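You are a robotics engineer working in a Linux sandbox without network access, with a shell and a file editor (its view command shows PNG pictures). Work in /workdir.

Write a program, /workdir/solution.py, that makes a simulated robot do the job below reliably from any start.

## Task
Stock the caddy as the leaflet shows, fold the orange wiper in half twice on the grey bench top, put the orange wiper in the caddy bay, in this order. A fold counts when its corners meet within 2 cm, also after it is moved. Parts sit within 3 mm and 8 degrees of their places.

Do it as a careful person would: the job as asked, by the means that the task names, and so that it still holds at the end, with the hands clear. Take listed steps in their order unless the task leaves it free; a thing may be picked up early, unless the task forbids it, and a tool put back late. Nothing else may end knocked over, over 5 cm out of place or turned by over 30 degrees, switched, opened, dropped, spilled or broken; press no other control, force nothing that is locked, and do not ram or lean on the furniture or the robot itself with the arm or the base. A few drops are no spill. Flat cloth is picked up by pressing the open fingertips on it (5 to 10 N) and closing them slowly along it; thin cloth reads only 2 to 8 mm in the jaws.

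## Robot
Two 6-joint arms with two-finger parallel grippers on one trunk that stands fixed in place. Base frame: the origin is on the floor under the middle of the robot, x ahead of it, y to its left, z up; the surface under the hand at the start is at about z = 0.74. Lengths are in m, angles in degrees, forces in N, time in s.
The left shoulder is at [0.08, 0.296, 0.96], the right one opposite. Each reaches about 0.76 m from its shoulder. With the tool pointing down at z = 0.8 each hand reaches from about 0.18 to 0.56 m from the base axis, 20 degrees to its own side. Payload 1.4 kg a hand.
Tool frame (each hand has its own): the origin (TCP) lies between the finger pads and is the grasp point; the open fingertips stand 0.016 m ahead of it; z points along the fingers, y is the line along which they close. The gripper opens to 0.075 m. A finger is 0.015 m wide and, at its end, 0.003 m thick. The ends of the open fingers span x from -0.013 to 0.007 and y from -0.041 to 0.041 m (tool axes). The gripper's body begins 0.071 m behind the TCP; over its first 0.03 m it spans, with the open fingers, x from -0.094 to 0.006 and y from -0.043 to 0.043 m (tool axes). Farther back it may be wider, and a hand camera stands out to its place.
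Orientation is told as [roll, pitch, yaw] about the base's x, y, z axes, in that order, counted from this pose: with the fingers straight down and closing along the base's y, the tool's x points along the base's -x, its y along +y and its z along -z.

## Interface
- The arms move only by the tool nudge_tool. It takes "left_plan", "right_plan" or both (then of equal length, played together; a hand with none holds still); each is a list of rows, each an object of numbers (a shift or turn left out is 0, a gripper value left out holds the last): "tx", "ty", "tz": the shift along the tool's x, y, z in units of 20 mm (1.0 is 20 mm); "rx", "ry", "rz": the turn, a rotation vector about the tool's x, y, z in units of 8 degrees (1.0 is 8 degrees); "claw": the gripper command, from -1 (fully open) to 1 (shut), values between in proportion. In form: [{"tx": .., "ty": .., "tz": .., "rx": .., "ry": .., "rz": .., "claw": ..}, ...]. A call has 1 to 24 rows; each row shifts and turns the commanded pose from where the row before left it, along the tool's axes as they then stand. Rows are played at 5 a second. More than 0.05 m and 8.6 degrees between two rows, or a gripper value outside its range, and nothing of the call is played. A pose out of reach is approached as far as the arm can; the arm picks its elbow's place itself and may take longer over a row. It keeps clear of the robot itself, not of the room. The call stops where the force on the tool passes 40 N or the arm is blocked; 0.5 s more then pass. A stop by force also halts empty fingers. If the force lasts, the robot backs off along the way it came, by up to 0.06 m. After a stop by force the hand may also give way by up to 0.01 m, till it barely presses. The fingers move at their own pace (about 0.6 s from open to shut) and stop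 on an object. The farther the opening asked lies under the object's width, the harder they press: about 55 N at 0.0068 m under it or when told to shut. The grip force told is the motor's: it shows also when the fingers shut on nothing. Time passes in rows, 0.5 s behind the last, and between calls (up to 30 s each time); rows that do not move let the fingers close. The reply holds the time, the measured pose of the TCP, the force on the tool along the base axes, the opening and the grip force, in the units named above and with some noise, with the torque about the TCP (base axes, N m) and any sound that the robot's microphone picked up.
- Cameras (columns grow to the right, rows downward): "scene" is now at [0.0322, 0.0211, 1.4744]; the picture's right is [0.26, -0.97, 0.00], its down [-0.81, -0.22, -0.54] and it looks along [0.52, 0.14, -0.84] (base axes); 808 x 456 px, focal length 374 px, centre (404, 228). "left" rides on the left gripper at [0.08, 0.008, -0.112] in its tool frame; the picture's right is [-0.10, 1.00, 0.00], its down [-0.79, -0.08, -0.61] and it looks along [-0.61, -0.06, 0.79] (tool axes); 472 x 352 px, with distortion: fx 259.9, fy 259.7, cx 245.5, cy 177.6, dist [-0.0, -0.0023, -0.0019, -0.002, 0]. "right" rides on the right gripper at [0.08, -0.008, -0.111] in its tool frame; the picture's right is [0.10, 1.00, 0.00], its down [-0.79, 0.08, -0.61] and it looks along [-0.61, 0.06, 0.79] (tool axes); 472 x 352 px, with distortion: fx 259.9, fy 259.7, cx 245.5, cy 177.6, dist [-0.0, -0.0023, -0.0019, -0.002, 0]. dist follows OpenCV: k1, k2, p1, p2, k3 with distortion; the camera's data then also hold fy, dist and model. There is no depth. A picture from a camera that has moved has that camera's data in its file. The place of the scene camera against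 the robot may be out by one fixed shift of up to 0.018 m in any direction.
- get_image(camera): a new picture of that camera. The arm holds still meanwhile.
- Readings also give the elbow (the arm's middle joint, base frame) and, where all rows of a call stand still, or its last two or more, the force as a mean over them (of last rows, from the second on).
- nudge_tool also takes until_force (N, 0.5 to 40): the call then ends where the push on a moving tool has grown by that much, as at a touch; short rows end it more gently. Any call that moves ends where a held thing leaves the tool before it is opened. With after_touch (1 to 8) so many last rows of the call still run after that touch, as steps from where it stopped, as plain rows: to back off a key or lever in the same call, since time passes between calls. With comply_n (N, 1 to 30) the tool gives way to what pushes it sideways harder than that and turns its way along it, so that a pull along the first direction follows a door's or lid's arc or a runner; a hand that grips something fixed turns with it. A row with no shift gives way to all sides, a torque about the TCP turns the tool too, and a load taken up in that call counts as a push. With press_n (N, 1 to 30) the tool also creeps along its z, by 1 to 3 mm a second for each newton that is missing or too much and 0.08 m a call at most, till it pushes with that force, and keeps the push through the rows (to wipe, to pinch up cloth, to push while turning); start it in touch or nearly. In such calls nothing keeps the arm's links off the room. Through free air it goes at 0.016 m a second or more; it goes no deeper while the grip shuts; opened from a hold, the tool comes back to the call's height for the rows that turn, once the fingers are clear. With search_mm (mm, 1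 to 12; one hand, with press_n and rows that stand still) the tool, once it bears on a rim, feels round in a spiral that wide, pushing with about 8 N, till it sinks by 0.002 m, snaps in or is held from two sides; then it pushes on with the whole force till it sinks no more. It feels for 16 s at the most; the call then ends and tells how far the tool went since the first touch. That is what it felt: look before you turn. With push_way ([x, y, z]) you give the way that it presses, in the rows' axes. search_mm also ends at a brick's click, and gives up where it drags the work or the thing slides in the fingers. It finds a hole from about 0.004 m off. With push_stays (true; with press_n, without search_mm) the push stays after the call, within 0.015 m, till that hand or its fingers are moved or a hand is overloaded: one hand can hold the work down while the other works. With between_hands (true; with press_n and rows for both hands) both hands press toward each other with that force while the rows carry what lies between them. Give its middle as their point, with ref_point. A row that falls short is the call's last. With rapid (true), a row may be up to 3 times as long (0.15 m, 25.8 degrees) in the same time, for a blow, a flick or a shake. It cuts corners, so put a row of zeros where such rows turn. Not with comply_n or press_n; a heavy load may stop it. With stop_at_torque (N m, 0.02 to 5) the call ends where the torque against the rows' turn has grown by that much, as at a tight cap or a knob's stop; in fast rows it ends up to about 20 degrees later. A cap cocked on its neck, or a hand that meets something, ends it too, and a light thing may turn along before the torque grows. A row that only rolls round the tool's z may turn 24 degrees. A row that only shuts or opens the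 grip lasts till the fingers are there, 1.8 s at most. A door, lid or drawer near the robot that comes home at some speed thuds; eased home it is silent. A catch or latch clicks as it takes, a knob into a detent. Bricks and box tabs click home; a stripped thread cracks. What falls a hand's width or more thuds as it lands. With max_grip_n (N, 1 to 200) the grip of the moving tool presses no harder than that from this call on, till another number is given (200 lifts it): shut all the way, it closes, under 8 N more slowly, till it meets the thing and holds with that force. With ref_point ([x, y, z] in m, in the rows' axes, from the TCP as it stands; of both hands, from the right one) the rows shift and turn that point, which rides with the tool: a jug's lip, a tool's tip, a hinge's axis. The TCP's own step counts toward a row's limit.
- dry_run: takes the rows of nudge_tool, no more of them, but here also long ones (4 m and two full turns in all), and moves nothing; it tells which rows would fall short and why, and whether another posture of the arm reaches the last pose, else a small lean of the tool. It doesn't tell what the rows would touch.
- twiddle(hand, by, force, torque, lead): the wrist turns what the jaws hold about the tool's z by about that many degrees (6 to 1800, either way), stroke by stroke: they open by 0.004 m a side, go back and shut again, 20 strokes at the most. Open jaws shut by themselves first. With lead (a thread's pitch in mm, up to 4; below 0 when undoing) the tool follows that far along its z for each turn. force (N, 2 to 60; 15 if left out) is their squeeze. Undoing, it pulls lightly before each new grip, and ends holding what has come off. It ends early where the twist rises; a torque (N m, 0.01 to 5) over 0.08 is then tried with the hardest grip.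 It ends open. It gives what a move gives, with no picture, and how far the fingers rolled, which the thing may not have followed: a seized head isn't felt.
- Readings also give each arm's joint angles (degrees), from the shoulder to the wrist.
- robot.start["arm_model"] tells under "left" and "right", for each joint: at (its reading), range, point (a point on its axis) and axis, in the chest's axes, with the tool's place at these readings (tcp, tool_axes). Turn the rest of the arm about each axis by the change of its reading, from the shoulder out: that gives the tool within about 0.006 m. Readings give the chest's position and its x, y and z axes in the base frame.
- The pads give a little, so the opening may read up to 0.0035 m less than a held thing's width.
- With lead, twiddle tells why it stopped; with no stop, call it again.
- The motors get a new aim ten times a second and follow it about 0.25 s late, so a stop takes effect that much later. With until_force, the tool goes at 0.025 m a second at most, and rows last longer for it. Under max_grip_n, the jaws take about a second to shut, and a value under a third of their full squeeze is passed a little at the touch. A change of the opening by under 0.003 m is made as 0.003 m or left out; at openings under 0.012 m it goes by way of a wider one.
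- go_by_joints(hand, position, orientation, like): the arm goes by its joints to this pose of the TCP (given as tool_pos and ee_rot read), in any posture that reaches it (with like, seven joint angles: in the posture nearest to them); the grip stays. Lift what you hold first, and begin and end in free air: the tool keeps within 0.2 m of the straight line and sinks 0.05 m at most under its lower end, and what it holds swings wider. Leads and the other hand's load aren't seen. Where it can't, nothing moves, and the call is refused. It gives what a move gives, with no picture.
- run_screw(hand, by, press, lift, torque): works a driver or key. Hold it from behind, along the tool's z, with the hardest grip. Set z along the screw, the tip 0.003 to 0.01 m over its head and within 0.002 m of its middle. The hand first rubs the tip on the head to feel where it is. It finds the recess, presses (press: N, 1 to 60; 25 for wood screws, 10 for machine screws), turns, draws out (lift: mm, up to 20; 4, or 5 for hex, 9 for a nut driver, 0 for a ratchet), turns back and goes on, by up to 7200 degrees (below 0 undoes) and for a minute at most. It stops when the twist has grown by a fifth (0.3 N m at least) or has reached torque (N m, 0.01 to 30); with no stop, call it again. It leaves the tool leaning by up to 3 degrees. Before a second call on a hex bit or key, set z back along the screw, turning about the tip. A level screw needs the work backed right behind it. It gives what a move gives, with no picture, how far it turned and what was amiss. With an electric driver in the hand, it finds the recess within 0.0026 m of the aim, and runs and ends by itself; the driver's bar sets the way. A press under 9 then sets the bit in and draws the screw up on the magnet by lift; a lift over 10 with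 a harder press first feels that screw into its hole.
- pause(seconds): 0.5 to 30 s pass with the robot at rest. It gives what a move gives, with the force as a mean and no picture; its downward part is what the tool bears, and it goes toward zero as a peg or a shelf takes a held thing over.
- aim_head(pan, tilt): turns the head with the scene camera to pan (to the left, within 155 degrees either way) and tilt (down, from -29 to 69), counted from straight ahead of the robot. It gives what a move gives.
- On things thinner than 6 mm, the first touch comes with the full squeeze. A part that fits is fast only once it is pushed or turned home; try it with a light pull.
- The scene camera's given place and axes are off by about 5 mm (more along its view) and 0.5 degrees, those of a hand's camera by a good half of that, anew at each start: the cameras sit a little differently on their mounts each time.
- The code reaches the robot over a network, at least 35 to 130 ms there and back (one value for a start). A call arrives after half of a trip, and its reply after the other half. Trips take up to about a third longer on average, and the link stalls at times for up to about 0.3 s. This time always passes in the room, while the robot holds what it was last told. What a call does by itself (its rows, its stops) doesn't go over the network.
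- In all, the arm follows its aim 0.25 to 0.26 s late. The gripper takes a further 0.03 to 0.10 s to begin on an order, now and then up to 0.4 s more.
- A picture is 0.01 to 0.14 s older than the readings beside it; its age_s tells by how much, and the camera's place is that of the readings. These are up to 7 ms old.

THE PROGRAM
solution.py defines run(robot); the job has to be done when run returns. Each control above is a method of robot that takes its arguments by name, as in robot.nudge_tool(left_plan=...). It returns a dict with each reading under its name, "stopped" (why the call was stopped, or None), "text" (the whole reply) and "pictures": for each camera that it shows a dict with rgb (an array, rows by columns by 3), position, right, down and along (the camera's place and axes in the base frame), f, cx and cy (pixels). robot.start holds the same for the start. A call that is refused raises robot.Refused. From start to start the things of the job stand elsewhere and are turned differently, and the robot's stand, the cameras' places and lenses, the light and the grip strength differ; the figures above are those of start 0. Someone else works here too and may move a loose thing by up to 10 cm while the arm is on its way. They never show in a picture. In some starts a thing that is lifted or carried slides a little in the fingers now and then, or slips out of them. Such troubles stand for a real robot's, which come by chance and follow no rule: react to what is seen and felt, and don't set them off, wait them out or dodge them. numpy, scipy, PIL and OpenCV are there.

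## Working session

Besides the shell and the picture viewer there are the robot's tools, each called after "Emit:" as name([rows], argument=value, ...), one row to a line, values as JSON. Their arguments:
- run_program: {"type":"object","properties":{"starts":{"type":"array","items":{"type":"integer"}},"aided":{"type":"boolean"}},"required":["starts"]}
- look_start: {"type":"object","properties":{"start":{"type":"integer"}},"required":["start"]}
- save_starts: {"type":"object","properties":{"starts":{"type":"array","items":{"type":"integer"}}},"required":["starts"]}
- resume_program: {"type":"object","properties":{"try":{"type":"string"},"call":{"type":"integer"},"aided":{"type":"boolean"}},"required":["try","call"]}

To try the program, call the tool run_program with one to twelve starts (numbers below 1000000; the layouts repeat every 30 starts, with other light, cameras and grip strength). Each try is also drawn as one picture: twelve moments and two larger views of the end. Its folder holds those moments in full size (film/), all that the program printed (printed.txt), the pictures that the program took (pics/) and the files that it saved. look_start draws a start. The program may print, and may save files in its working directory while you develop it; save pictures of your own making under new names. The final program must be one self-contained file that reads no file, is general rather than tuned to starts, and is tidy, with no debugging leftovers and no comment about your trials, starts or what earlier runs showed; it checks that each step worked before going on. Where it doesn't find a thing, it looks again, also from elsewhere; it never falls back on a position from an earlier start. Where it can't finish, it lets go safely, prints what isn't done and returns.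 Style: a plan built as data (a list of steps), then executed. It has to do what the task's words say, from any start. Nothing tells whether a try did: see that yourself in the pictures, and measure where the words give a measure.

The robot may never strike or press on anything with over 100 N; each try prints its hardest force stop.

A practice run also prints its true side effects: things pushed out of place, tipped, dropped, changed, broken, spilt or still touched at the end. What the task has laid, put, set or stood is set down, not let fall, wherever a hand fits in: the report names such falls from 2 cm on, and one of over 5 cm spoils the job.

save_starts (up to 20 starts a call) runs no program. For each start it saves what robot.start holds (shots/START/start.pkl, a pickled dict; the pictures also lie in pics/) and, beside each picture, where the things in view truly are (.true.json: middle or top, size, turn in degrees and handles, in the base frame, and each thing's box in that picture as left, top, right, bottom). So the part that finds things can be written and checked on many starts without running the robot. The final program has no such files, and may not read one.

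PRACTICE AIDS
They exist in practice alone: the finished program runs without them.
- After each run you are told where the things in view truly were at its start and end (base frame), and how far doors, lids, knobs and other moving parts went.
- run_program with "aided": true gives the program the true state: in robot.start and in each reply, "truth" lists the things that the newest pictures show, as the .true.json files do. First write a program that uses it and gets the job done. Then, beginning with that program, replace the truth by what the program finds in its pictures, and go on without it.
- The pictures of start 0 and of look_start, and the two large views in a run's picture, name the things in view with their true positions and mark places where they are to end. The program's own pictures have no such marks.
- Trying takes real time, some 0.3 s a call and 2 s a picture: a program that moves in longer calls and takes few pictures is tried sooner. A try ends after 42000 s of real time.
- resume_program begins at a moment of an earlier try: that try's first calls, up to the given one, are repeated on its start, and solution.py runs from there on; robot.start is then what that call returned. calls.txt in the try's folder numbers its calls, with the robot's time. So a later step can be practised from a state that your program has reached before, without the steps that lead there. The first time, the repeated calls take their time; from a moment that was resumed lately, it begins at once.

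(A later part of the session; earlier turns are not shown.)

```bash
cd /workdir/dev; cat src/60_wiper.py src/20_view.py dbg.py c23.py c18.py; cat L.sh
```

```text
# ---------------------------------------------------------------- seeing the wiper

WIPER_SIDE = 0.30
WIPER_Z = BENCH_Z + 0.002
WIPER_CHART = Chart((0.10, -0.85), (0.90, 0.40), 0.001)


def wiper_cover(view):
    """For each pixel the share that the wiper takes up."""
    red, green, blue = np.moveaxis(view.smooth + 5, -1, 0)
    orange = (red > 2.0 * blue) & (red > 1.45 * green) & (green > 1.15 * blue)
    core = ndimage.binary_opening(orange, np.ones((4, 4)))
    if core.sum() < 250:
        raise Trouble("the wiper is not seen")
    warm = view.rgb[..., 0] - view.rgb[..., 2]
    usual = blurred(warm * core, 4) / np.maximum(blurred(core, 4), 1e-6)
    usual = np.where(ndimage.binary_dilation(core, iterations=12), usual, np.inf)
    return np.where(core, 1, np.clip(warm / np.maximum(usual, 0.5 * np.median(warm[core])), 0, 1)).astype(np.float32)


@dataclass
class Corner:
    """Where two straight stretches of an outline meet: their directions from there, their lengths."""

    point: np.ndarray
    ways: np.ndarray
    lengths: np.ndarray
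    blunt: float

    @property
    def angle(self):
        return np.degrees(np.arccos(self.ways[0] @ self.ways[1]))


def line_through(points):
    """The middle and direction of the line that fits points, and their greatest distance from it."""
    offsets = points - points.mean(0)
    way = np.linalg.svd(offsets, full_matrices=False)[2][0]
    return points.mean(0), way * np.sign(way @ offsets[-1]), np.abs(np.cross(offsets, way)[:, 2]).max()


class Outline:
    """The wiper's outline as if it all lay at one height, counter-clockwise from above.

    With near, it is the outline of the piece that shows most around that point.
    """

    def __init__(self, view, near=None, z=WIPER_Z):
        pixels = view.project(WIPER_CHART.points(z))
        self.seen = view.inside(pixels, 0)
        if view.tool is not None:
            self.seen &= ~cover(view, view.pose, (view.tool, view.opening), grow=3)(pixels)
        mask = (view.sample(pixels, blurred(wiper_cover(view), 0.5)) > 0.5) & self.seen
        around = True if near is None else np.linalg.norm(WIPER_CHART.points(near[2]) - near, axis=-1) < 0.07
        self.mask = ndimage.binary_fill_holes(largest_patch(mask, around))
        if self.mask.sum() < 1000:
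            raise Trouble("the wiper is not on the bench")
        border = cv2.findContours(self.mask.astype(np.uint8), cv2.RETR_EXTERNAL, cv2.CHAIN_APPROX_NONE)[0][0]
        places = ndimage.gaussian_filter1d(WIPER_CHART.place(border[:, 0, ::-1]), 1.5, axis=0, mode="wrap")
        run = np.cumsum(np.linalg.norm(places - np.roll(places, 1, 0), axis=1))
        even = np.arange(0, run[-1], 0.001)
        self.points = np.c_[np.stack([np.interp(even, run, each) for each in places.T], 1), np.full(len(even), z)]
        self.sure = WIPER_CHART.read(ndimage.minimum_filter(self.seen, 7), self.points) > 0.5
        self.sure &= ~view.hidden(self.points)
        self.area = self.mask.sum() * WIPER_CHART.cell**2
        self.middle = at_height(WIPER_CHART.place(np.argwhere(self.mask).mean(0)), z)

    def farthest(self, heading):
        return self.points[(self.points @ level(heading)).argmax()]

    @cached_property
    def depth(self):
        return ndimage.distance_transform_edt(self.mask) * WIPER_CHART.cell

    @cached_property
    def corners(self):
        before, after = (unit(np.roll(self.points, shift, 0) - self.points) for shift in (20, -20))
        bend = np.degrees(np.arctan2(np.cross(-before, after)[:, 2], -(before * after).sum(1)))
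        corners = []
        for index in np.flatnonzero((bend == ndimage.maximum_filter1d(bend, 41, mode="wrap")) & (bend > 45)):
            sides = [(index + way * np.arange(8, 320)) % len(bend) for way in (1, -1)]
            if not all(self.sure[side[5:22]].all() for side in sides):
                continue
            lengths = [max(n for n in range(20, 313, 4) if n == 20 or line_through(self.points[side[:n]])[2] < 0.004)
                       for side in sides]
            (a, a_way, _), (b, b_way, _) = (line_through(self.points[side[:min(n, 50)]]) for side, n in zip(sides, lengths))
            point = a + a_way * np.cross(b - a, b_way)[2] / np.cross(a_way, b_way)[2]
            corners.append(Corner(point, np.array([a_way, b_way]), (np.array(lengths) + 8) / 1000,
                                  np.linalg.norm(self.points - point, axis=1).min()))
        return corners

    def corner_near(self, point):
        near = [corner for corner in self.corners if np.linalg.norm((corner.point - point)[:2]) < 0.035]
        if not near:
            raise Trouble("a corner of the wiper is not where it was")
        return min(near, key=lambda corner: np.linalg.norm(corner.point - point))


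def corners_seen(views, near, inward, within):
    """The square corners that pictures show near a point, with the cloth on their inward side."""
    corners = []
    for view in views:
        with suppress(Trouble):
            found = [corner for corner in Outline(view, near).corners if np.linalg.norm(corner.point - near) < within
                     and abs(corner.angle - 90) < 20 and unit(corner.ways.sum(0)) @ unit(inward) > 0.8]
            dbg('seen', view.n, [(c.point[:2], round(c.angle), c.lengths, round(c.blunt, 3)) for c in found])  #dbg
            corners += found
    return corners


# ---------------------------------------------------------------- pictures


class View:
    """A picture without lens distortion, and the pose of its camera."""

    def __init__(self, picture):
        self.focal = np.array([picture["f"], picture.get("fy", picture["f"])])
        self.centre = np.array([picture["cx"], picture["cy"]])
        self.rgb = picture["rgb"].astype(np.float32)
        if "dist" in picture:
            matrix = np.r_[np.c_[np.diag(self.focal), self.centre], [UP]]
            maps = cv2.initUndistortRectifyMap(matrix, np.asarray(picture["dist"], float), None, matrix,
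                                               self.rgb.shape[1::-1], cv2.CV_32FC1)
            self.rgb = cv2.remap(self.rgb, *maps, cv2.INTER_LINEAR, borderMode=cv2.BORDER_REPLICATE)
        axes = np.stack([picture["right"], picture["down"], picture["along"]], 1)
        self.given = self.pose = pose_of(picture["position"], Rotation.from_matrix(axes).as_matrix())
        self.read = self.slack = self.tool = self.opening = None
        self.arms_in_view = []

    @property
    def eye(self):
        return self.pose[:3, 3]

    @cached_property
    def smooth(self):
        return blurred(self.rgb, 0.7)

    def project(self, points, pose=None):
        pose = self.pose if pose is None else pose
        local = (np.asarray(points) - pose[:3, 3]) @ pose[:3, :3]
        return local[..., :2] / np.maximum(local[..., 2:], 1e-3) * self.focal + self.centre

    def rays(self, pixels):
        flat = (np.asarray(pixels, float) - self.centre) / self.focal
        return unit(np.concatenate([flat, np.ones_like(flat[..., :1])], -1) @ self.pose[:3, :3].T)

    def on_plane(self, pixels, z):
        rays = self.rays(pixels)
        return self.eye + rays * (z - self.eye[2]) / np.minimum(rays[..., 2:], -1e-3)

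    def inside(self, pixels, border=2):
        return ((pixels >= border) & (pixels < np.array(self.rgb.shape[1::-1]) - 1 - border)).all(-1)

    def hidden(self, points):
        """Which points an arm may hide, other than the one that carries the camera."""
        rays, hidden = unit(points - self.eye), np.zeros(points.shape[:-1], bool)
        for middles, radii in self.arms_in_view:
            ahead = rays @ (middles - self.eye).T
            aside = ((middles - self.eye) ** 2).sum(1) - ahead**2
            hidden |= ((aside < (1.3 * radii + 0.005) ** 2) & (ahead > 0)
                       & (ahead < np.linalg.norm(points - self.eye, axis=-1, keepdims=True))).any(-1)
        return hidden

    def sample(self, pixels, image=None):
        image = self.rgb if image is None else image
        places = pixels.reshape(-1, pixels.shape[-2], 2).astype(np.float32)
        values = cv2.remap(image, places, None, cv2.INTER_LINEAR, borderMode=cv2.BORDER_REPLICATE)
        return values.reshape(pixels.shape[:-1] + image.shape[2:])


class Chart:
    """A level grid of cells; rows run along the base's x, columns along its y."""

    def __init__(self, low, high, cell):
        self.low, self.cell = np.array(low[:2], float), cell
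        self.shape = tuple(np.ceil((np.array(high[:2]) - self.low) / cell).astype(int) + 1)

    def points(self, z):
        places = self.place(np.moveaxis(np.indices(self.shape), 0, -1))
        return np.concatenate([places, np.full(self.shape + (1,), z)], -1)

    def place(self, cells):
        return self.low + np.asarray(cells) * self.cell

    def cells(self, points):
        return (np.asarray(points)[..., :2] - self.low) / self.cell

    def read(self, values, points, outside=0.0):
        cells = np.moveaxis(self.cells(points), -1, 0)
        return ndimage.map_coordinates(values.astype(float), cells, order=1, cval=outside)


def blurred(image, sigma):
    return cv2.GaussianBlur(image.astype(np.float32), (0, 0), sigma)


def tint(rgb):
    """Colour without brightness."""
    logs = np.log(np.asarray(rgb, np.float32) + 20)
    return logs - logs.mean(-1, keepdims=True)


def largest_patch(mask, within=True):
    """The patch of a mask that has most cells within another."""
    labels = ndimage.label(mask)[0]
    counts = np.bincount(labels[mask & within], minlength=1)
    return mask & (labels == counts.argmax())


def peaks(scores, places):
    """Where each row of scores is highest, between the evenly spaced places; how high; if inside."""
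    best = np.clip(scores.argmax(1), 1, len(places) - 2)
    before, top, after = (scores[np.arange(len(best)), best + k] for k in (-1, 0, 1))
    share = np.clip((before - after) / np.minimum(2 * (before - 2 * top + after), -1e-6), -1, 1)
    return places[best] + share * (places[1] - places[0]), top, (top >= before) & (top >= after)


def image_normals(view, points, tangents, pose=None):
    """Pixels of points on a curve and the curve's unit normals in the picture."""
    pixels = view.project(points, pose)
    along = view.project(points + 1e-4 * tangents, pose) - pixels
    return pixels, unit(np.stack([along[..., 1], -along[..., 0]], -1))


# ---- dev only
import pickle as _pk, time as _time, os as _os
np.set_printoptions(precision=4, suppress=True, linewidth=200)
class _D: n=0; t0=_time.time(); truth={}; calls=0; time=0; on=True; last=None; tag=''
def dbg(*a):
    if _D.on: print(f'[{_time.time()-_D.t0:.0f}s c{_D.calls} t{_D.time}]',*a,file=open('log.txt','a'))
    else: print(*a)
def dbg_move(rig,hand,reply,options):
    arm=rig.arms[hand]
    print(f'c{_D.calls} t{reply["time"]}',hand,'at',arm.point,'off',np.round((arm.read[:3,3]-pose_at(hand,arm.aim)[:3,3])*1e3,1),np.round(arm.angles-arm.aim,2),'F',arm.force,'open',arm.opening,options,reply['stopped'],
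          [l for l in reply['text'].split('\n') if not l.startswith(('left_','right_','time:','chest','head pan')) and 'joints allow' not in l],file=open('moves.txt','a'))
def dbg_view(rig,camera,view):
    d=dict(vars(view)); d['rgb']=np.clip(np.round(view.rgb),0,255).astype(np.uint8)
    view.n=_D.n
    _pk.dump(dict(view=d,cam=camera,truth=_D.truth,calls=_D.calls),open(f'v{_D.n:03d}_{camera}.pkl','wb')); _D.n+=1
def dbg_save(name,**k):
    if _D.on: _pk.dump(k,open(f's{_D.n:03d}_{name}.pkl','wb'))
def dbg_img(name,im):
    if _D.on: cv2.imwrite(f'i{_D.n:03d}_{name}.png',np.clip(im,0,255).astype(np.uint8)[...,::-1])
class Rec:
    def __init__(s,r):
        s._r=r; s.start=r.start; s.Refused=r.Refused; s._t(r.start)
    def _t(s,rep):
        _D.last=rep; _D.time=rep.get('time',_D.time)
        _D.truth={**_D.truth,**{t['name']:t for t in rep.get('truth') or []}}
    def __getattr__(s,n):
        def f(**k):
            rep=getattr(s._r,n)(**k); _D.calls+=1; s._t(rep); return rep
        return f
def load_view(f):
    d=_pk.load(open(f,'rb')); v=View.__new__(View); vars(v).update(d['view']); v.rgb=v.rgb.astype(np.float32); v.truth=d['truth']; v.cam=d['cam']; v.calls=d['calls']; return v
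def start_sig(robot):
    p=robot.start['pictures']; return tuple(np.round(np.r_[p['scene']['position'],robot.start['head pan, tilt']],3).tolist())
def dev_setup(robot,park=True):
    rig=Rig(robot); sig=start_sig(robot) if 'left' in robot.start.get('pictures',{}) else None
    if park:
        rig.swing({h:park_pose(h) for h in SIDE}); rig.take(robot.aim_head(pan=0,tilt=57))
    if sig in _CAL or (sig is None and _USE):
        c=_CAL[sig or _USE]
        for h,a in rig.arms.items(): a.errors,a.camera_error=map(np.array,c['arms'][h])
        rig.scene_error=np.array(c['scene']); caddy=np.array(c['caddy'])
    else:
        view=rig.look('scene'); seen=find_caddy(view)
        caddy=calibrate(rig,dev_room(seen))
        rig.scene_error=fit_scene_camera(view,caddy,seen)
    dbg_save('cal',sig=sig,caddy=caddy,arms={h:(a.errors,a.camera_error) for h,a in rig.arms.items()},scene=rig.scene_error)
    _D.caddy=caddy
    return rig,caddy
def mine(points): return np.array(points)
def W(tag=''):
    if 'orange wiper' not in _D.truth: return
    w=_D.truth['orange wiper']; c=mine(w['own_corners']); dbg('wiper',tag,np.round(c,3).tolist(),w['lies_open'],w['top_z'],'sides',np.round(np.linalg.norm(c-np.roll(c,1,0),axis=1),3)); return c
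def dev_room(caddy):
    cx,cy=caddy[:2,3]
    lx,ly=_D.truth['leaflet']['centre'][:2] if 'leaflet' in _D.truth else (cx+0.35,cy-0.08)
    return Room(caddy,cx-0.19,cy+0.385,((lx-0.1,ly-0.215,0.7),(cx+0.5,ly+0.215,1.02)),{k:Part(k,at_height(carry(caddy,k.socket),BAY_Z)) for k in KINDS})
def FE(tag):
    c=W(tag)
    if c is None: return
    d=lambda i,j:np.linalg.norm(c[i]-c[j]); dbg(tag,'fold1 err',np.round(min([d(0,1),d(2,3)],[d(0,3),d(1,2)],key=max),4),'all',round(max(d(i,j) for i in range(4) for j in range(i)),4))
def survey(rig,tag):
    o=Outline(rig.look('scene')); dbg(tag,round(o.area,4),[(np.round(c.point[:2],3).tolist(),round(c.angle),c.lengths.tolist(),round(float(c.blunt),3)) for c in o.corners]); FE(tag); return o
OFF=0.012
def run(robot):
    rig,caddy=dev_setup(robot,park=False); rig.look('scene'); room=dev_room(caddy); room.parts={}
    o=survey(rig,'strip'); a=hem_toward(o,90,1); b=hem_toward(o,-90,-1)
    back=unit(b.middle-a.middle)
    mid={h:(a.corners[h]+b.corners[h])/2+OFF*back for h in SIDE}; hem=Hem.straight(mid,back)
    dep={'left':DEEP,'right':SHALLOW}
    pins={h:[clip(mid[h]+dep[h]*hem.ways[h][0],level(t)[:2]@hem.ways[h],dep[h],2,(t/8)**2) for t in range(-20,21,10)] for h in SIDE}
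    holds=choose_holds(room,pins); hover_over(rig,room,holds,0.04); holds=close_on(rig,holds)
    t=tips(rig); base={h:at_height(t[h],WIPER_Z) for h in SIDE}
    ends=choose_holds(room,{h:[holds[h].pinch.moved(pose_of(-0.15*back+0.004*UP))] for h in SIDE}); axes={h:e.resting[:3,:3] for h,e in ends.items()}
    lead_wiper(rig,room,{h:[base[h]+d*back+z*UP for d,z in ((0,0.06),(0.01,0.11),(0.03,0.16))] for h in SIDE},rest=2)
    rig.look('scene'); W('hanging')
    lead_wiper(rig,room,{h:[base[h]+d*back+z*UP for d,z in ((0.02,0.135),(-0.02,0.105),(-0.06,0.075),(-0.10,0.045),(-0.15,0.018))] for h in SIDE},axes,step=0.02)
    rig.look_round(); FE('laid')
    set_down(rig,ends); park(rig,room); survey(rig,'square')
def spread_out(rig,room,hem):
    goal=folding_place(room)
    holds=choose_holds(room,{h:hem.pleats(h) for h in SIDE}); hover_over(rig,room,holds,0.03); held=HeldHem(hem,close_on(rig,holds))
    axes={h:tool_axes(heading_of(goal.corners[h]-arm_root(h))/2,20) for h in SIDE}
    raise_wiper(rig,room,{h:t[0] for h,t in held.track(goal,[HANGING]).items()},axes)
    lead_wiper(rig,room,held.track(goal,DRAWING+((0.0,0.16),(-0.03,0.10),(-0.04,0.05),(-0.05,0.03))),axes)
    rig.shift(dict.fromkeys(SIDE,0.002*UP),opening=0.03,rest=2); rig.shift(dict.fromkeys(SIDE,0.04*UP)); park(rig,room)
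def run(robot):
    rig,caddy=dev_setup(robot,park=False); rig.look('scene'); room=dev_room(caddy); room.parts={}
    travel(rig,room,{k:park_pose(k) for k in SIDE},opening=0.04)
    o=survey(rig,'flat'); spread_out(rig,room,hem_toward(o,180,-1)); g=folding_place(room)
    o=survey(rig,'spread'); fold_in_half(rig,room,g.seen_in([rig.look('scene')],0.07)[0],1,g)
    o=survey(rig,'strip'); h=hem_toward(o,90,1); fold_in_half(rig,room,h,2,h)
    o=survey(rig,'square'); lay_in_bay(rig,room,hem_toward(o,-90,-1)); survey(rig,'bay')
#!/bin/bash
# L.sh RUN [cols] [scale] [lo] [hi] [filter]
cd /workdir/dev; grep -v "] track .* [0-9]\{1,2\}\.[0-9]$" ../runs/$1/log.txt | grep -v "${X:-zzz}" | grep -v '^    ~\|^    \^' | sed 's/np.float64//g; s/array//g; s/\[[0-9]*s c/[c/' | cut -c1-${C:-230}; python3 mv.py $1 ${4:-0} ${5:-999} ${2:-5} ${3:-1} $6
```

```bash
cd /workdir/dev; python3 - <<'E'
import re
p='src/62_handling.py'; s=open(p).read()
s=s.replace("""    draw: np.ndarray
    plies""","""    opening: float
    draw: np.ndarray
    plies""")
s=s.replace("""    @property
    def opening(self):
        return 2 * np.linalg.norm(self.draw)

""","")
open(p,'w').write(s)
p='src/66_folding.py'; s=open(p).read()
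s=s.replace("Pinch(pin - draw, way, draw, plies","Pinch(pin - draw, way, depth + 0.013, draw, plies")
s=s.replace("place @ ways, way @ ways, draw @ ways)","place @ ways, way @ ways, PINCH_OPENING, draw @ ways)")
open(p,'w').write(s)
E
cat > c24.py <<'E'
LAYING=((-0.175,0.15),(-0.15,0.128),(-0.11,0.105),(-0.07,0.075),(-0.03,0.04),(0,0.018))
def pleat(place,way,stroke=0.02,opening=0.036,cost=0.0): return Pinch(place,way,opening,np.zeros(3),0,stroke,cost)
def fold_middle(rig,room,pins,motion,drag):
    holds=choose_holds(room,pins,dict.fromkeys(SIDE,motion)); hover_over(rig,room,holds,0.04); holds=close_on(rig,holds)
    ends=choose_holds(room,{h:[holds[h].pinch.moved(motion)] for h in SIDE}); axes={h:e.resting[:3,:3] for h,e in ends.items()}
    t=tips(rig)
    lead_wiper(rig,room,{h:[at_height(t[h],WIPER_Z+z) for z in (0.06,0.11,0.16)] for h in SIDE},rest=2)
    rig.look('scene'); W('hanging')
    lead_wiper(rig,room,{h:[tip_of(ends[h].resting)+d*drag+z*UP for d,z in LAYING[:1]] for h in SIDE},rest=3)
    lead_wiper(rig,room,{h:[tip_of(ends[h].resting)+d*drag+z*UP for d,z in LAYING[1:]] for h in SIDE},axes,step=0.02)
    rig.look_round(); FE('laid')
    set_down(rig,ends); park(rig,room)
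def run(robot):
    rig,caddy=dev_setup(robot,park=False); rig.look('scene'); room=dev_room(caddy); room.parts={}
    park(rig,room)
    o=survey(rig,'flat'); a=hem_toward(o,180,-1); b=hem_toward(o,0,1)
    back=unit(a.middle-b.middle); mid={h:(a.corners[h]+b.corners[h])/2 for h in SIDE}; hem=Hem.straight(mid,back)
    pins={h:[pleat(mid[h]+0.014*hem.ways[h][0],hem.inward)] for h in SIDE}
    goal=np.array([0.43,caddy[1,3]-0.13-0.146,WIPER_Z+0.002])
    fold_middle(rig,room,pins,taking(hem.middle,180-heading_of(hem.inward)%360,goal),level(0))
    o=survey(rig,'strip'); a=hem_toward(o,90,1); b=hem_toward(o,-90,-1)
    back=unit(b.middle-a.middle); mid={h:(a.corners[h]+b.corners[h])/2 for h in SIDE}; hem=Hem.straight(mid,back)
    pins={'left':[clip(mid['left']+DEEP*hem.ways['left'][0],level(t)[:2]@hem.ways['left'],DEEP,2,(t/8)**2) for t in range(-20,21,10)],
          'right':[pleat(mid['right']+0.016*hem.ways['right'][0]+0.002*UP,hem.inward)]}
    fold_middle(rig,room,pins,pose_of(-0.10*back+0.004*UP),-back)
    survey(rig,'square')
E
python3 build.py c24.py 25
```

```text
(no output)
```

Emit:
resume_program(try="025_start25", call=95, aided=true)

```text
start 25: the program ran to its end; ended at 227 s after 35 calls; force stops 0; side effects: none; picture: runs/056_start25/film.png
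truly, at the start (base frame, m): oil bottle middle [0.507, 0.265, 0.784], turned -85.0 degrees; spirit bottle middle [0.41, 0.229, 0.778], turned -69.0 degrees; grease pot middle [0.462, 0.385, 0.764], turned 4.0 degrees; polish bottle middle [0.58, 0.252, 0.774], turned -128.0 degrees; swab tube middle [0.555, 0.142, 0.78], turned 46.0 degrees; brass brush middle [0.453, 0.217, 0.781], turned -90.0 degrees; go gauge middle [0.301, 0.254, 0.773], turned -85.0 degrees; loupe middle [0.197, 0.29, 0.761], turned 62.0 degrees; no-go gauge middle [0.254, 0.328, 0.773], turned -67.0 degrees; bristle brush middle [0.225, 0.215, 0.781], turned -93.0 degrees; orange wiper middle [0.373, -0.197, 0.763], its own corners [[0.375, -0.222, 0.741], [0.304, -0.263, 0.741], [0.411, -0.177, 0.748], [0.425, -0.092, 0.741]], 23% lying open; grey bench top top [0.498, -0.16, 0.74], turned -90.0 degrees; caddy bay top [0.298, 0.055, 0.744], turned -90.0 degrees; care caddy middle [0.348, 0.055, 0.752], turned -90.0 degrees; leaflet middle [0.707, -0.02, 0.873], turned -88.0 degrees
truly, at the end (base frame, m): oil bottle middle [0.507, 0.265, 0.784], turned -85.0 degrees; spirit bottle middle [0.41, 0.229, 0.778], turned -69.0 degrees; grease pot middle [0.462, 0.385, 0.764], turned 4.0 degrees; polish bottle middle [0.58, 0.252, 0.774], turned -128.0 degrees; swab tube middle [0.555, 0.142, 0.78], turned 46.0 degrees; brass brush middle [0.453, 0.217, 0.781], turned -90.0 degrees; go gauge middle [0.301, 0.254, 0.773], turned -85.0 degrees; loupe middle [0.197, 0.29, 0.761], turned 62.0 degrees; no-go gauge middle [0.254, 0.328, 0.773], turned -67.0 degrees; bristle brush middle [0.225, 0.215, 0.781], turned -93.0 degrees; orange wiper middle [0.378, -0.216, 0.744], its own corners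 [[0.31, -0.073, 0.747], [0.33, -0.062, 0.742], [0.3, -0.356, 0.744], [0.321, -0.367, 0.741]], 51% lying open; grey bench top top [0.498, -0.16, 0.74], turned -90.0 degrees; caddy bay top [0.298, 0.055, 0.744], turned -90.0 degrees
```

```bash
cd /workdir/dev; R=$(ls ../runs | tail -1); X="ironed" C=260 ./L.sh $R 6 0.6
```

```text
[c3 t185.1] flat 0.0848 [([0.268, -0.387], 97, [0.204, 0.22], 0.003), ([0.547, -0.365], 86, [0.284, 0.156], 0.004), ([0.522, -0.074], 96, [0.292, 0.292], 0.002), ([0.231, -0.095], 89, [0.248, 0.292], 0.003)]
[c3 t185.1] wiper flat [[0.233, -0.096, 0.744], [0.525, -0.072, 0.743], [0.549, -0.362, 0.741], [0.271, -0.386, 0.741]] 0.96 0.758 sides [0.292 0.293 0.291 0.279]
[c3 t185.1] flat fold1 err [0.2925 0.291 ] all 0.4131
[c3 t185.1] chosen 4.6 [(-84, 15, ([ 0.3779, -0.0984])), (-84, 0, ([ 0.4058, -0.3621]))]
[c8 t195.4] touch {'left': (([ 0.2,  3. , -0. ]), ([0.5, 0.8, 8.7])), 'right': (([-3.5,  0.4, -2.1]), ([-0.5, -1.3,  8.2]))}
[c13 t200.8] closed [0.0022, 0.0011]
[c13 t200.8] wiper closed [[0.246, -0.092, 0.743], [0.507, -0.068, 0.742], [0.543, -0.359, 0.741], [0.282, -0.385, 0.741]] 0.9 0.758 sides [0.295 0.262 0.293 0.262]
[c14 t201.9] chosen 6.0 [(270, 25, ([ 0.4306, -0.0858])), (270, 0, ([ 0.4266, -0.3532]))]
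[c16 t204.7] wiper hanging [[0.36, -0.098, 0.771], [0.37, -0.095, 0.771], [0.403, -0.361, 0.753], [0.386, -0.377, 0.794]] 0.13 0.917 sides [0.281 0.01  0.269 0.047]
[c21 t210.7] wiper laid [[0.302, -0.073, 0.748], [0.312, -0.072, 0.741], [0.287, -0.351, 0.744], [0.308, -0.365, 0.741]] 0.48 0.78 sides [0.292 0.012 0.28  0.025]
[c21 t210.7] laid fold1 err [0.0122 0.0254] all 0.293
[c24 t214.7] touch {'left': (([-1.1,  2.4, -1.1]), ([ 0.3,  0.7, 10.2])), 'right': (([ 0.3,  0. , -1.4]), ([-0.5,  0. ,  0.7]))}
[c26 t214.7] wiper placed [[0.303, -0.073, 0.748], [0.315, -0.07, 0.741], [0.287, -0.351, 0.744], [0.308, -0.365, 0.741]] 0.49 0.762 sides [0.292 0.014 0.282 0.025]
[c35 t227.4] strip 0.0441 [([0.298, -0.357], 106, [0.08, 0.28], 0.003), ([0.45, -0.361], 93, [0.176, 0.124], 0.006), ([0.46, -0.076], 89, [0.136, 0.192], 0.004), ([0.312, -0.072], 108, [0.276, 0.044], 0.004)]
[c35 t227.4] wiper strip [[0.31, -0.073, 0.747], [0.33, -0.062, 0.742], [0.3, -0.356, 0.744], [0.321, -0.367, 0.741]] 0.51 0.76 sides [0.294 0.023 0.296 0.024]
[c35 t227.4] strip fold1 err [0.0234 0.0239] all 0.3051
[c35 t227.4] Traceback (most recent call last):
  File "solution.py", line 1904, in run
    try: _run(Rec(robot))
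         ~~~~^^^^^^^^^^^^
  File "solution.py", line 1899, in run
    fold_middle(rig,room,pins,pose_of(-0.10*back+0.004*UP),-back)
  File "solution.py", line 1878, in fold_middle
    holds=choose_holds(room,pins,dict.fromkeys(SIDE,motion)); hover_over(rig,room,holds,0.04); holds=close_on(rig,holds)
  File "solution.py", line 1519, in choose_holds
    raise Trouble("the hands cannot take the wiper where it lies")
<run_path>.Trouble: the hands cannot take the wiper where it lies
```

View /workdir/view/v.png

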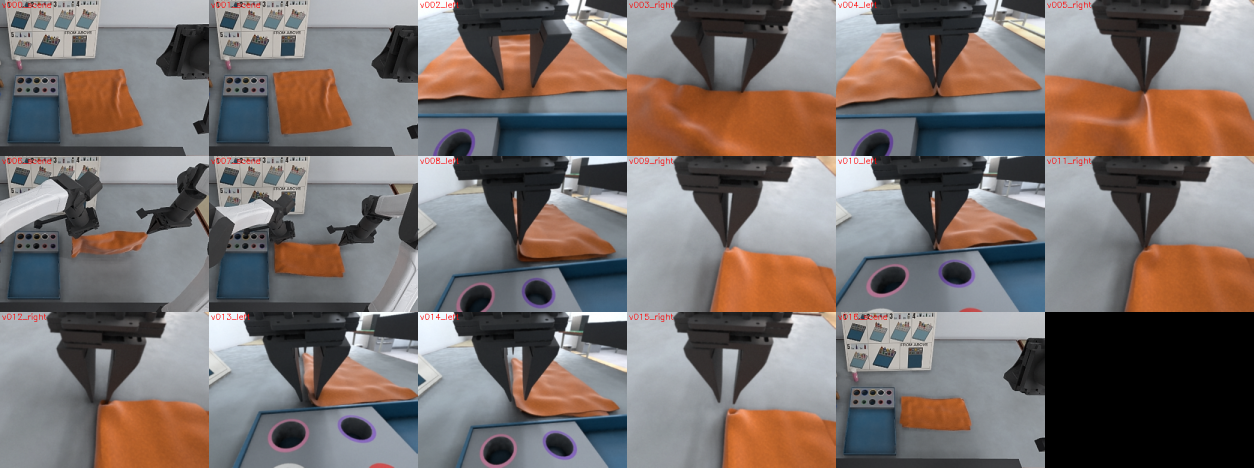

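```bash
cd /workdir/dev; python3 - <<'E'
p='src/62_handling.py'; s=open(p).read()
s=s.replace("def close_on(rig, holds):","def close_on(rig, holds, weights=None):").replace("    weights = {hand: 4.0 if hold","    weights = weights or {hand: 4.0 if hold")
open(p,'w').write(s)
E
cat > c25.py <<'E'
def run(robot):
    rig,caddy=dev_setup(robot,park=False); rig.look('scene'); room=dev_room(caddy); room.parts={}
    o=survey(rig,'strip'); hem=hem_toward(o,180,-1)
    for S in SET:
        pins={}
        for h,(op,f) in S.items():
            w=hem.ways[h]; pins[h]=[Pinch(hem.corners[h]+0.002*UP+0.018*w[0]+(0.012+op/2)*w[1],w[1],op,np.zeros(3))]
        holds=choose_holds(room,pins); hover_over(rig,room,holds,0.03)
        try: close_on(rig,holds,{h:S[h][1] for h in S})
        except Trouble as e: dbg(e)
        rig.shift(dict.fromkeys(SIDE,0.05*UP),rest=2); rig.look_round(); W('lifted')
SET=[{'left':(0.075,7),'right':(0.04,18)}]
E
python3 build.py c25.py 25
```

```text
(no output)
```

Emit:
resume_program(try="052_start25", call=157, aided=true)

```text
start 25: the program ran to its end; ended at 304 s after 18 calls; force stops 0; side effects: press wiper is still touched; picture: runs/057_start25/film.png
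truly, at the start (base frame, m): oil bottle middle [0.507, 0.265, 0.784], turned -85.0 degrees; spirit bottle middle [0.41, 0.229, 0.778], turned -69.0 degrees; grease pot middle [0.462, 0.385, 0.764], turned 4.0 degrees; polish bottle middle [0.58, 0.252, 0.774], turned -128.0 degrees; swab tube middle [0.555, 0.142, 0.78], turned 46.0 degrees; brass brush middle [0.453, 0.217, 0.781], turned -90.0 degrees; go gauge middle [0.301, 0.254, 0.773], turned -85.0 degrees; loupe middle [0.197, 0.29, 0.761], turned 62.0 degrees; no-go gauge middle [0.254, 0.328, 0.773], turned -67.0 degrees; bristle brush middle [0.225, 0.215, 0.781], turned -93.0 degrees; orange wiper middle [0.373, -0.197, 0.763], its own corners [[0.375, -0.222, 0.741], [0.304, -0.263, 0.741], [0.411, -0.177, 0.748], [0.425, -0.092, 0.741]], 23% lying open; grey bench top top [0.498, -0.16, 0.74], turned -90.0 degrees; caddy bay top [0.298, 0.055, 0.744], turned -90.0 degrees; care caddy middle [0.348, 0.055, 0.752], turned -90.0 degrees; leaflet middle [0.707, -0.02, 0.873], turned -88.0 degrees
truly, at the end (base frame, m): oil bottle middle [0.507, 0.265, 0.784], turned -85.0 degrees; grease pot middle [0.462, 0.385, 0.764], turned 4.0 degrees; polish bottle middle [0.58, 0.252, 0.774], turned -128.0 degrees; swab tube middle [0.555, 0.142, 0.78], turned 46.0 degrees; no-go gauge middle [0.254, 0.328, 0.773], turned -67.0 degrees; bristle brush middle [0.225, 0.215, 0.781], turned -93.0 degrees; orange wiper middle [0.394, -0.297, 0.84], its own corners [[0.338, -0.167, 0.861], [0.363, -0.171, 0.859], [0.419, -0.431, 0.881], [0.418, -0.445, 0.846]], 13% lying open; grey bench top top [0.498, -0.16, 0.74], turned -90.0 degrees; caddy bay top [0.298, 0.055, 0.744], turned -90.0 degrees; care caddy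 middle [0.348, 0.055, 0.752], turned -90.0 degrees; leaflet middle [0.707, -0.02, 0.873], turned -88.0 degrees
```

```bash
cd /workdir/dev; R=$(ls ../runs | tail -1); X="ironed" C=260 ./L.sh $R 4 0.7 2
```

```text
[c2 t269.2] strip 0.0438 [([0.35, -0.438], 91, [0.148, 0.292], 0.006), ([0.496, -0.426], 80, [0.308, 0.144], 0.003), ([0.448, -0.124], 90, [0.144, 0.304], 0.003), ([0.305, -0.143], 87, [0.292, 0.144], 0.006)]
[c2 t269.2] wiper strip [[0.308, -0.144, 0.75], [0.317, -0.155, 0.744], [0.361, -0.426, 0.761], [0.354, -0.433, 0.745]] 0.51 0.761 sides [0.293 0.015 0.275 0.019]
[c2 t269.2] strip fold1 err [0.0154 0.0188] all 0.2927
[c2 t269.2] chosen 2.5 [(-81, 20, ([ 0.3564, -0.153 ])), (-81, 0, ([ 0.3791, -0.4149]))]
[c7 t280.6] touch {'left': (([ 1.6,  1.6, -1.2]), ([-0.1,  0.5,  7.5])), 'right': (([-3.1, -1.6, -5.1]), ([ 0.3, -1.4, 17. ]))}
[c13 t301.0] closed [0.0043, 0.0035]
[c13 t301.0] wiper closed [[0.33, -0.145, 0.755], [0.353, -0.153, 0.743], [0.386, -0.418, 0.763], [0.373, -0.433, 0.741]] 0.39 0.774 sides [0.292 0.027 0.268 0.03 ]
[c18 t304.1] wiper lifted [[0.338, -0.167, 0.861], [0.363, -0.171, 0.859], [0.419, -0.431, 0.881], [0.418, -0.445, 0.846]] 0.13 0.894 sides [0.29  0.025 0.267 0.038]
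```

View /workdir/view/v.png

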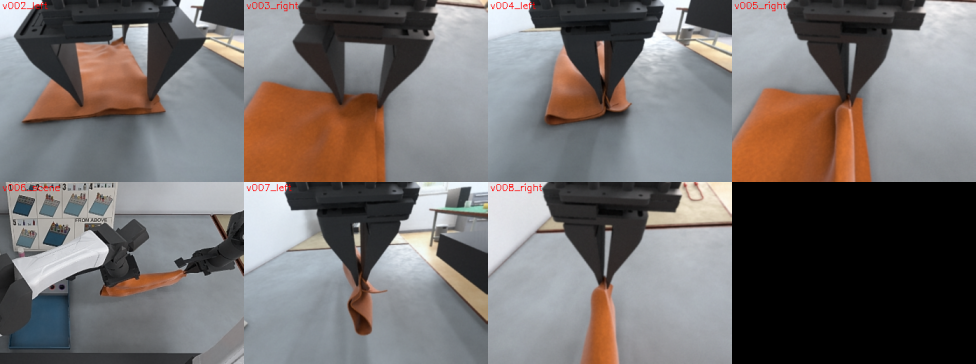

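```bash
cd /workdir/runs/057_start25; cut -c1-330 moves.txt | tail -12; tail -14 calls.txt | cut -c1-150
```

```text
c5 t278.0 left at [ 0.3554 -0.1557  0.7693] off [ 0.7 -0.3 -1.1] [-0.07  0.38 -0.5   0.16 -0.12 -0.18] F [-2.   2.8  0. ] open 0.0751 {} None []
c6 t279.0 left at [ 0.3576 -0.1544  0.77  ] off [ 1.  -0.3 -0.4] [-0.09  0.39 -0.7   0.33 -0.11 -0.14] F [ 0.7 -0.6 -0.4] open 0.0751 {} None []
c7 t280.6 left at [ 0.3581 -0.1525  0.7602] off [-0.9 -0.1 -1.3] [ 0.23 -0.11  0.49 -0.42  0.48  0.1 ] F [-0.1  0.5  7.5] open 0.0751 {} None []
c7 t280.6 right at [ 0.3772 -0.4234  0.7549] off [-2.6 -0.5 -5.2] [-0.02  0.75  0.2  -0.5   0.52 -0.11] F [ 0.3 -1.4 17. ] open 0.0397 {} None []
c10 t285.5 left at [ 0.3576 -0.1569  0.763 ] off [-0.3 -4.2  2.6] [ 0.13 -0.02 -0.49 -0.19 -0.48  0.08] F [-0.32  0.43  9.21] open 0.0402 {} stopped in row 10 (right hand): the held thing left the tool; the commanded pose is now the measured one ['stopped in row 10 (right hand): the held thing left the tool; the commanded pose i
c10 t285.5 right at [ 0.3848 -0.4204  0.7582] off [7.3 2.  2.2] [-0.27 -0.05 -0.25 -0.77 -2.29  0.25] F [ 1.12 -0.79 18.37] open 0.0211 {} stopped in row 10 (right hand): the held thing left the tool; the commanded pose is now the measured one ['stopped in row 10 (right hand): the held thing left the tool; the commanded pose is 
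c11 t301.0 left at [ 0.3573 -0.1547  0.7651] off [ 0.8 -1.1  4.8] [-0.05 -0.48 -0.12  0.23 -0.19 -0.16] F [-0.22 -0.18  0.59] open 0.0043 {} None []
c11 t301.0 right at [ 0.3861 -0.4243  0.7574] off [9.7 0.5 1.8] [ 0.18 -0.19 -0.08 -1.69 -1.32  0.11] F [0.11 0.61 4.08] open 0.0035 {} None []
c14 t302.6 left at [ 0.3648 -0.1696  0.8261] off [  8.6 -14.5  34.7] [-0.03 -3.82  0.33 -1.88 -0.62  0.03] F [-0.3  0.9  0.1] open 0.0043 {} None []
c14 t302.6 right at [ 0.416  -0.434   0.8134] off [30.5 -9.  33. ] [ 0.09 -4.12 -1.73 -1.79 -1.84  0.73] F [ 0.3 -0.1 -1.2] open 0.0035 {} None []
c15 t304.1 left at [ 0.3652 -0.1708  0.8823] off [ 0.5 -1.1  6.1] [-0.09 -0.05 -1.2   0.75 -0.37  0.  ] F [-0.26  0.23 -0.53] open 0.0043 {} None []
c15 t304.1 right at [ 0.4211 -0.4366  0.8771] off [ 5.1 -2.6 14.3] [-0.07 -1.86 -0.5   0.01 -0.17  0.02] F [-0.34  0.44 -0.59] open 0.0035 {} None []
162 278.0 s nudge_tool
163 279.0 s nudge_tool
164 280.6 s nudge_tool
165 280.6 s get_image
166 280.7 s get_image
167 285.5 s nudge_tool
168 301.0 s nudge_tool
169 301.2 s get_image
170 301.2 s get_image
171 302.6 s nudge_tool
172 304.1 s nudge_tool
173 304.2 s get_image
174 304.3 s get_image
175 304.4 s get_image
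```

```bash
cd /workdir/runs; grep "^c10 " 057_start25/moves.txt | tail -1 | cut -c200-900; grep -l "left the tool" */moves.txt; for r in $(grep -l "left the tool" */moves.txt | tail -4 | head -3); do echo $r; grep -A4 -m1 "left the tool" $r | cut -c1-190; done
```

```text
; the commanded pose is now the measured one ['stopped in row 10 (right hand): the held thing left the tool; the commanded pose is now the measured one']
011_start25/moves.txt
013_start0/moves.txt
022_start25/moves.txt
024_start25/moves.txt
025_start25/moves.txt
041_start25/moves.txt
052_start25/moves.txt
057_start25/moves.txt
025_start25/moves.txt
c42 t204.0 right at [ 0.394  -0.3814  0.7563] lag [0. 0. 0.] 0.0 F [-1.74 -0.46  7.12] open 0.0041 {} stopped in row 12 (right hand): the held thing left the tool; the commanded pose is now 
c43 t206.4 right at [ 0.3952 -0.3817  0.7542] lag [0. 0. 0.] 0.0 F [-1.58 -0.49  5.96] open 0.0019 {} None []
c45 t207.6 left at [ 0.376  -0.113   0.7962] lag [ 1.8 -2.4  9.3] 0.8 F [ 0.6 -1.  -0.3] open 0.0024 {} None []
c45 t207.6 right at [ 0.3909 -0.3797  0.78  ] lag [ 4.7 -1.9 19.4] 0.9 F [-0.4  0.1 -0.6] open 0.0019 {} None []
c46 t211.7 left at [ 0.4825 -0.0958  0.9157] lag [ 2.4 -1.1 -0.9] 0.9 F [ 0.91 -0.89 -0.07] open 0.0024 {} None []
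041_start25/moves.txt
c10 t200.4 left at [ 0.5036 -0.0957  0.7616] off [ 3.3 -7.5  3.3] [ 0.05  0.35 -0.8  -1.29 -1.14  0.52] F [-1.46  1.37  9.6 ] open 0.003 {} stopped in row 10 (right hand): the held thing lef
c10 t200.4 right at [ 0.5327 -0.334   0.7596] off [-0.8  7.1  2.9] [ 0.38 -0.52  0.16  0.51 -1.24  0.4 ] F [-0.74  0.02 10.26] open 0.0038 {} stopped in row 10 (right hand): the held thing l
c11 t202.2 left at [ 0.4997 -0.0911  0.7654] off [ 0.4 -1.5  7.3] [-0.11 -0.87  0.34  0.04 -0.79 -0.19] F [ 2.32 -2.75  0.77] open 0.0022 {} None []
c11 t202.2 right at [ 0.5331 -0.3351  0.7594] off [-0.5  4.1  2.8] [ 0.15 -0.42 -0.    0.56 -0.88  0.28] F [-1.3   1.71  0.48] open 0.0022 {} None []
c14 t204.0 left at [ 0.509  -0.1038  0.84  ] off [ 11.3 -11.1  48.4] [-0.29 -4.41 -0.32 -0.84 -1.81  0.33] F [-1.4  1.6 -0.2] open 0.0022 {} None []
052_start25/moves.txt
c32 t233.4 left at [ 0.3586 -0.1219  0.7597] off [6.9 0.8 1.3] [-0.24  0.15 -0.83  0.13  1.23  0.03] F [ 0.  -0.1  0.2] open 0.003 {} stopped in row 10 (left hand): the held thing left the t
c32 t233.4 right at [ 0.3488 -0.3718  0.757 ] off [-3.   0.9  1.5] [ 0.41 -0.04 -0.22  1.13  0.84  0.27] F [ 0.4 -0.8  0.8] open 0.0038 {} stopped in row 10 (left hand): the held thing left 
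c33 t234.8 left at [ 0.3579 -0.1214  0.7584] off [ 3.9 -0.5 -0. ] [-0.03 -0.07  0.01 -0.66  0.79 -0.11] F [-0.23  0.81  4.36] open 0.0016 {} None []
c33 t234.8 right at [ 0.3497 -0.3722  0.7557] off [-2.1  0.4  0.3] [ 0.02 -0.01  0.04  0.43  0.19  0.14] F [-0.14 -0.59  6.88] open 0.0022 {} None []
c36 t235.9 left at [ 0.358  -0.1189  0.7765] off [-0.   2.5 -6.7] [-0.09  0.83 -0.14 -0.01  0.27 -0.22] F [0.4 0.2 0.4] open 0.0014 {} None []
```

```bash
cd /workdir/dev; python3 - <<'E'
p='src/10_arm.py'; s=open(p).read()
s=s.replace("arm.rebase(np.zeros(6), -arm.force)","arm.rebase(np.zeros(6))").replace("def rebase(self, lag, force=np.zeros(3)):","def rebase(self, lag):").replace("self.angles + lag + give_under(self.hand, self.angles, force))","self.angles + lag)")
open(p,'w').write(s)
E
cat > c26.py <<'E'
OP,WT,REL=0.075,7,4
def spread_on(rig,holds,weight):
    misses=touch_down(rig,{h:k.pose(1) for h,k in holds.items()},dict.fromkeys(holds,weight)); [rig.look(h) for h in holds]; W('placed')
    n=int(max(k.pinch.opening for k in holds.values())/0.006)
    ops={h:line(0.004,k.pinch.opening,n) for h,k in holds.items()}
    ways={h:[shifted(k.pose(1-e/k.pinch.opening),misses[h]) for e in ops[h]] for h,k in holds.items()}
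    forces={h:[weight*(-0.5*unit(k.pinch.draw)-UP)]*n for h,k in holds.items()}
    rig.press(ways,forces,ops,rest=2); [rig.look(h) for h in holds]; W('opened')
    lift_off(rig,dict.fromkeys(holds,weight))
def run(robot):
    rig,caddy=dev_setup(robot,park=False); rig.look('scene'); room=dev_room(caddy); room.parts={}
    o=survey(rig,'strip'); hem=hem_toward(o,-90,-1); H='right'
    inward=hem.inward; inset=0.012
    pinch=Pinch(hem.middle+0.002*UP+(inset+OP/2)*inward,inward,OP,inward*OP/2)
    goal=Hem.straight({'left':np.array([0.33,-0.27,WIPER_Z]),'right':np.array([0.476,-0.27,WIPER_Z])},level(90))
    holds=choose_holds(room,{H:[pinch]}); hover_over(rig,room,holds,0.03); holds=close_on(rig,holds,{H:WT})
    def end_at(goal): return choose_holds(room,{H:[holds[H].pinch.moved(taking(hem.middle,heading_of(goal.inward)-heading_of(inward),goal.middle+0.004*UP))]})
    ends=end_at(goal); axes={H:ends[H].pose(1)[:3,:3]}
    g=inset+OP; L=0.292-g; U=0.146-g
    def tr(goal,st): return {H:[goal.middle+a*goal.inward+z*UP for a,z in st]}
    raise_wiper(rig,room,{H:tr(goal,[(-0.05,L+0.02)])[H][0]},axes); rig.look_round(); W('hanging')
    lead_wiper(rig,room,tr(goal,[(-0.03,L),(0.0,L-0.015),(0.04,L-0.04),(0.08,L-0.07),(0.12,L-0.10),(0.146,U+0.025),(0.155,U+0.005)]),axes,step=0.02)
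    rig.look_round(); c=W('top')
    lo=c[np.argsort(c[:,2])[:2]].mean(0); off=at_height(lo-goal.corners['left'],0); dbg('off',off)
    goal=Hem.straight({h:p+off for h,p in goal.corners.items()},goal.inward); ends=end_at(goal)
    lead_wiper(rig,room,tr(goal,[(0.146,U),(0.146-0.6*U,0.7*U),(g,0.018)]),axes,step=0.015)
    spread_on(rig,ends,REL); park(rig,room,[H]); survey(rig,'square')
E
python3 build.py c26.py 25
```

```text
(no output)
```

Emit:
resume_program(try="052_start25", call=157, aided=true)

```text
start 25: the program ran to its end; ended at 308 s after 26 calls; force stops 0; side effects: none; picture: runs/058_start25/film.png
truly, at the start (base frame, m): oil bottle middle [0.507, 0.265, 0.784], turned -85.0 degrees; spirit bottle middle [0.41, 0.229, 0.778], turned -69.0 degrees; grease pot middle [0.462, 0.385, 0.764], turned 4.0 degrees; polish bottle middle [0.58, 0.252, 0.774], turned -128.0 degrees; swab tube middle [0.555, 0.142, 0.78], turned 46.0 degrees; brass brush middle [0.453, 0.217, 0.781], turned -90.0 degrees; go gauge middle [0.301, 0.254, 0.773], turned -85.0 degrees; loupe middle [0.197, 0.29, 0.761], turned 62.0 degrees; no-go gauge middle [0.254, 0.328, 0.773], turned -67.0 degrees; bristle brush middle [0.225, 0.215, 0.781], turned -93.0 degrees; orange wiper middle [0.373, -0.197, 0.763], its own corners [[0.375, -0.222, 0.741], [0.304, -0.263, 0.741], [0.411, -0.177, 0.748], [0.425, -0.092, 0.741]], 23% lying open; grey bench top top [0.498, -0.16, 0.74], turned -90.0 degrees; caddy bay top [0.298, 0.055, 0.744], turned -90.0 degrees; care caddy middle [0.348, 0.055, 0.752], turned -90.0 degrees; leaflet middle [0.707, -0.02, 0.873], turned -88.0 degrees
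truly, at the end (base frame, m): oil bottle middle [0.507, 0.265, 0.784], turned -85.0 degrees; spirit bottle middle [0.41, 0.229, 0.778], turned -69.0 degrees; grease pot middle [0.462, 0.385, 0.764], turned 4.0 degrees; polish bottle middle [0.58, 0.252, 0.774], turned -128.0 degrees; swab tube middle [0.555, 0.142, 0.78], turned 46.0 degrees; brass brush middle [0.453, 0.217, 0.781], turned -90.0 degrees; go gauge middle [0.301, 0.254, 0.773], turned -85.0 degrees; loupe middle [0.197, 0.29, 0.761], turned 62.0 degrees; no-go gauge middle [0.254, 0.328, 0.773], turned -67.0 degrees; bristle brush middle [0.225, 0.215, 0.781], turned -93.0 degrees; orange wiper middle [0.481, -0.212, 0.753], its own corners [[0.383, -0.278, 0.751], [0.371, -0.236, 0.748], [0.451, -0.182, 0.755], [0.519, -0.217, 0.741]], 29% lying open; grey bench top top [0.498, -0.16, 0.74], turned -90.0 degrees; caddy bay top [0.298, 0.055, 0.744], turned -90.0 degrees
```

```bash
cd /workdir/dev; R=$(ls ../runs | tail -1); X="ironed" C=260 ./L.sh $R 4 0.7 2 99 'right\|scene'
```

```text
[c2 t269.2] strip 0.0438 [([0.35, -0.438], 91, [0.148, 0.292], 0.006), ([0.496, -0.426], 80, [0.308, 0.144], 0.003), ([0.448, -0.124], 90, [0.144, 0.304], 0.003), ([0.305, -0.143], 87, [0.292, 0.144], 0.006)]
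[c2 t269.2] wiper strip [[0.308, -0.144, 0.75], [0.317, -0.155, 0.744], [0.361, -0.426, 0.761], [0.354, -0.433, 0.745]] 0.51 0.761 sides [0.293 0.015 0.275 0.019]
[c2 t269.2] strip fold1 err [0.0154 0.0188] all 0.2927
[c2 t269.2] chosen 0.0 [(5, 0, ([ 0.4194, -0.3823]))]
[c5 t276.9] touch {'right': (([-2.1, -0.4, -3.5]), ([-0.2,  0.4,  6.2]))}
[c8 t282.4] closed [0.0024]
[c8 t282.4] wiper closed [[0.309, -0.145, 0.751], [0.318, -0.155, 0.744], [0.392, -0.412, 0.747], [0.359, -0.427, 0.745]] 0.48 0.78 sides [0.286 0.015 0.267 0.036]
[c9 t283.7] chosen 0.0 [(0, 0, ([ 0.4009, -0.2207]))]
[c13 t288.1] wiper hanging [[0.375, -0.303, 0.75], [0.384, -0.338, 0.741], [0.371, -0.37, 0.95], [0.502, -0.312, 0.841]] 0.14 0.997 sides [0.156 0.037 0.212 0.18 ]
[c17 t292.5] wiper top [[0.374, -0.303, 0.745], [0.365, -0.311, 0.749], [0.381, -0.166, 0.798], [0.486, -0.202, 0.741]] 0.28 0.837 sides [0.151 0.013 0.154 0.125]
[c17 t292.5] off [0.1    0.0175 0.    ]
[c17 t292.5] chosen 1.3 [(0, 20, ([ 0.5009, -0.2032]))]
[c20 t298.3] touch {'right': (([-0.8, -1. ,  0.8]), ([ 0. , -0.1,  5. ]))}
[c21 t298.3] wiper placed [[0.383, -0.279, 0.75], [0.372, -0.235, 0.749], [0.456, -0.177, 0.749], [0.52, -0.209, 0.742]] 0.25 0.787 sides [0.154 0.045 0.102 0.072]
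[c23 t301.8] wiper opened [[0.383, -0.278, 0.751], [0.371, -0.236, 0.748], [0.45, -0.181, 0.755], [0.519, -0.217, 0.741]] 0.27 0.795 sides [0.149 0.044 0.097 0.079]
[c26 t307.8] square 0.0257 [([0.362, -0.236], 84, [0.048, 0.064], 0.008), ([0.364, -0.298], 48, [0.06, 0.048], 0.024), ([0.6, -0.19], 82, [0.064, 0.076], 0.01), ([0.556, -0.162], 146, [0.036, 0.056], 0.001), ([0.473, -0.105], 80, [0.156, 0.076], 0.007)]
[c26 t307.8] wiper square [[0.383, -0.278, 0.751], [0.371, -0.236, 0.748], [0.451, -0.182, 0.755], [0.519, -0.217, 0.741]] 0.29 0.787 sides [0.149 0.044 0.097 0.078]
[c26 t307.8] square fold1 err [0.0438 0.0777] all 0.1494Traceback (most recent call last):
  File "/workdir/dev/mv.py", line 12, in <module>
    ims+=[vimg(f) for f in fs]; ims+=[ims[0]*0]*(-len(ims)%cols)
                                      ~~~^^^
IndexError: list index out of range
```

View /workdir/view/v.png

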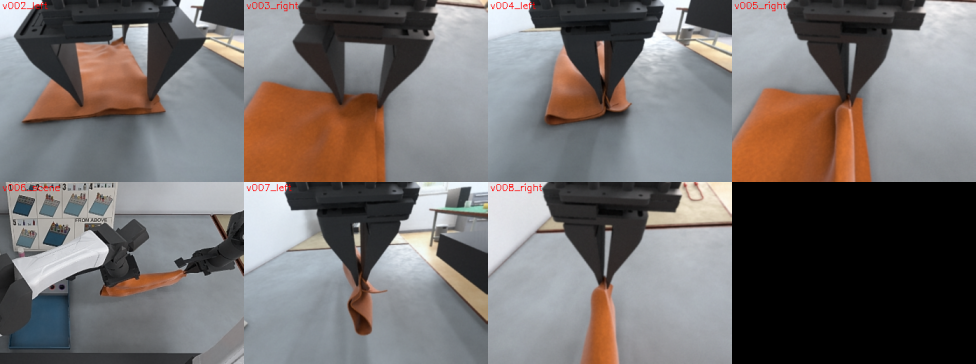

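```bash
cd /workdir/dev; sed -i 's/^OP,WT,REL=.*/OP,WT,REL=0.045,18,8/' c26.py; python3 build.py c26.py 25
```

```text
(no output)
```

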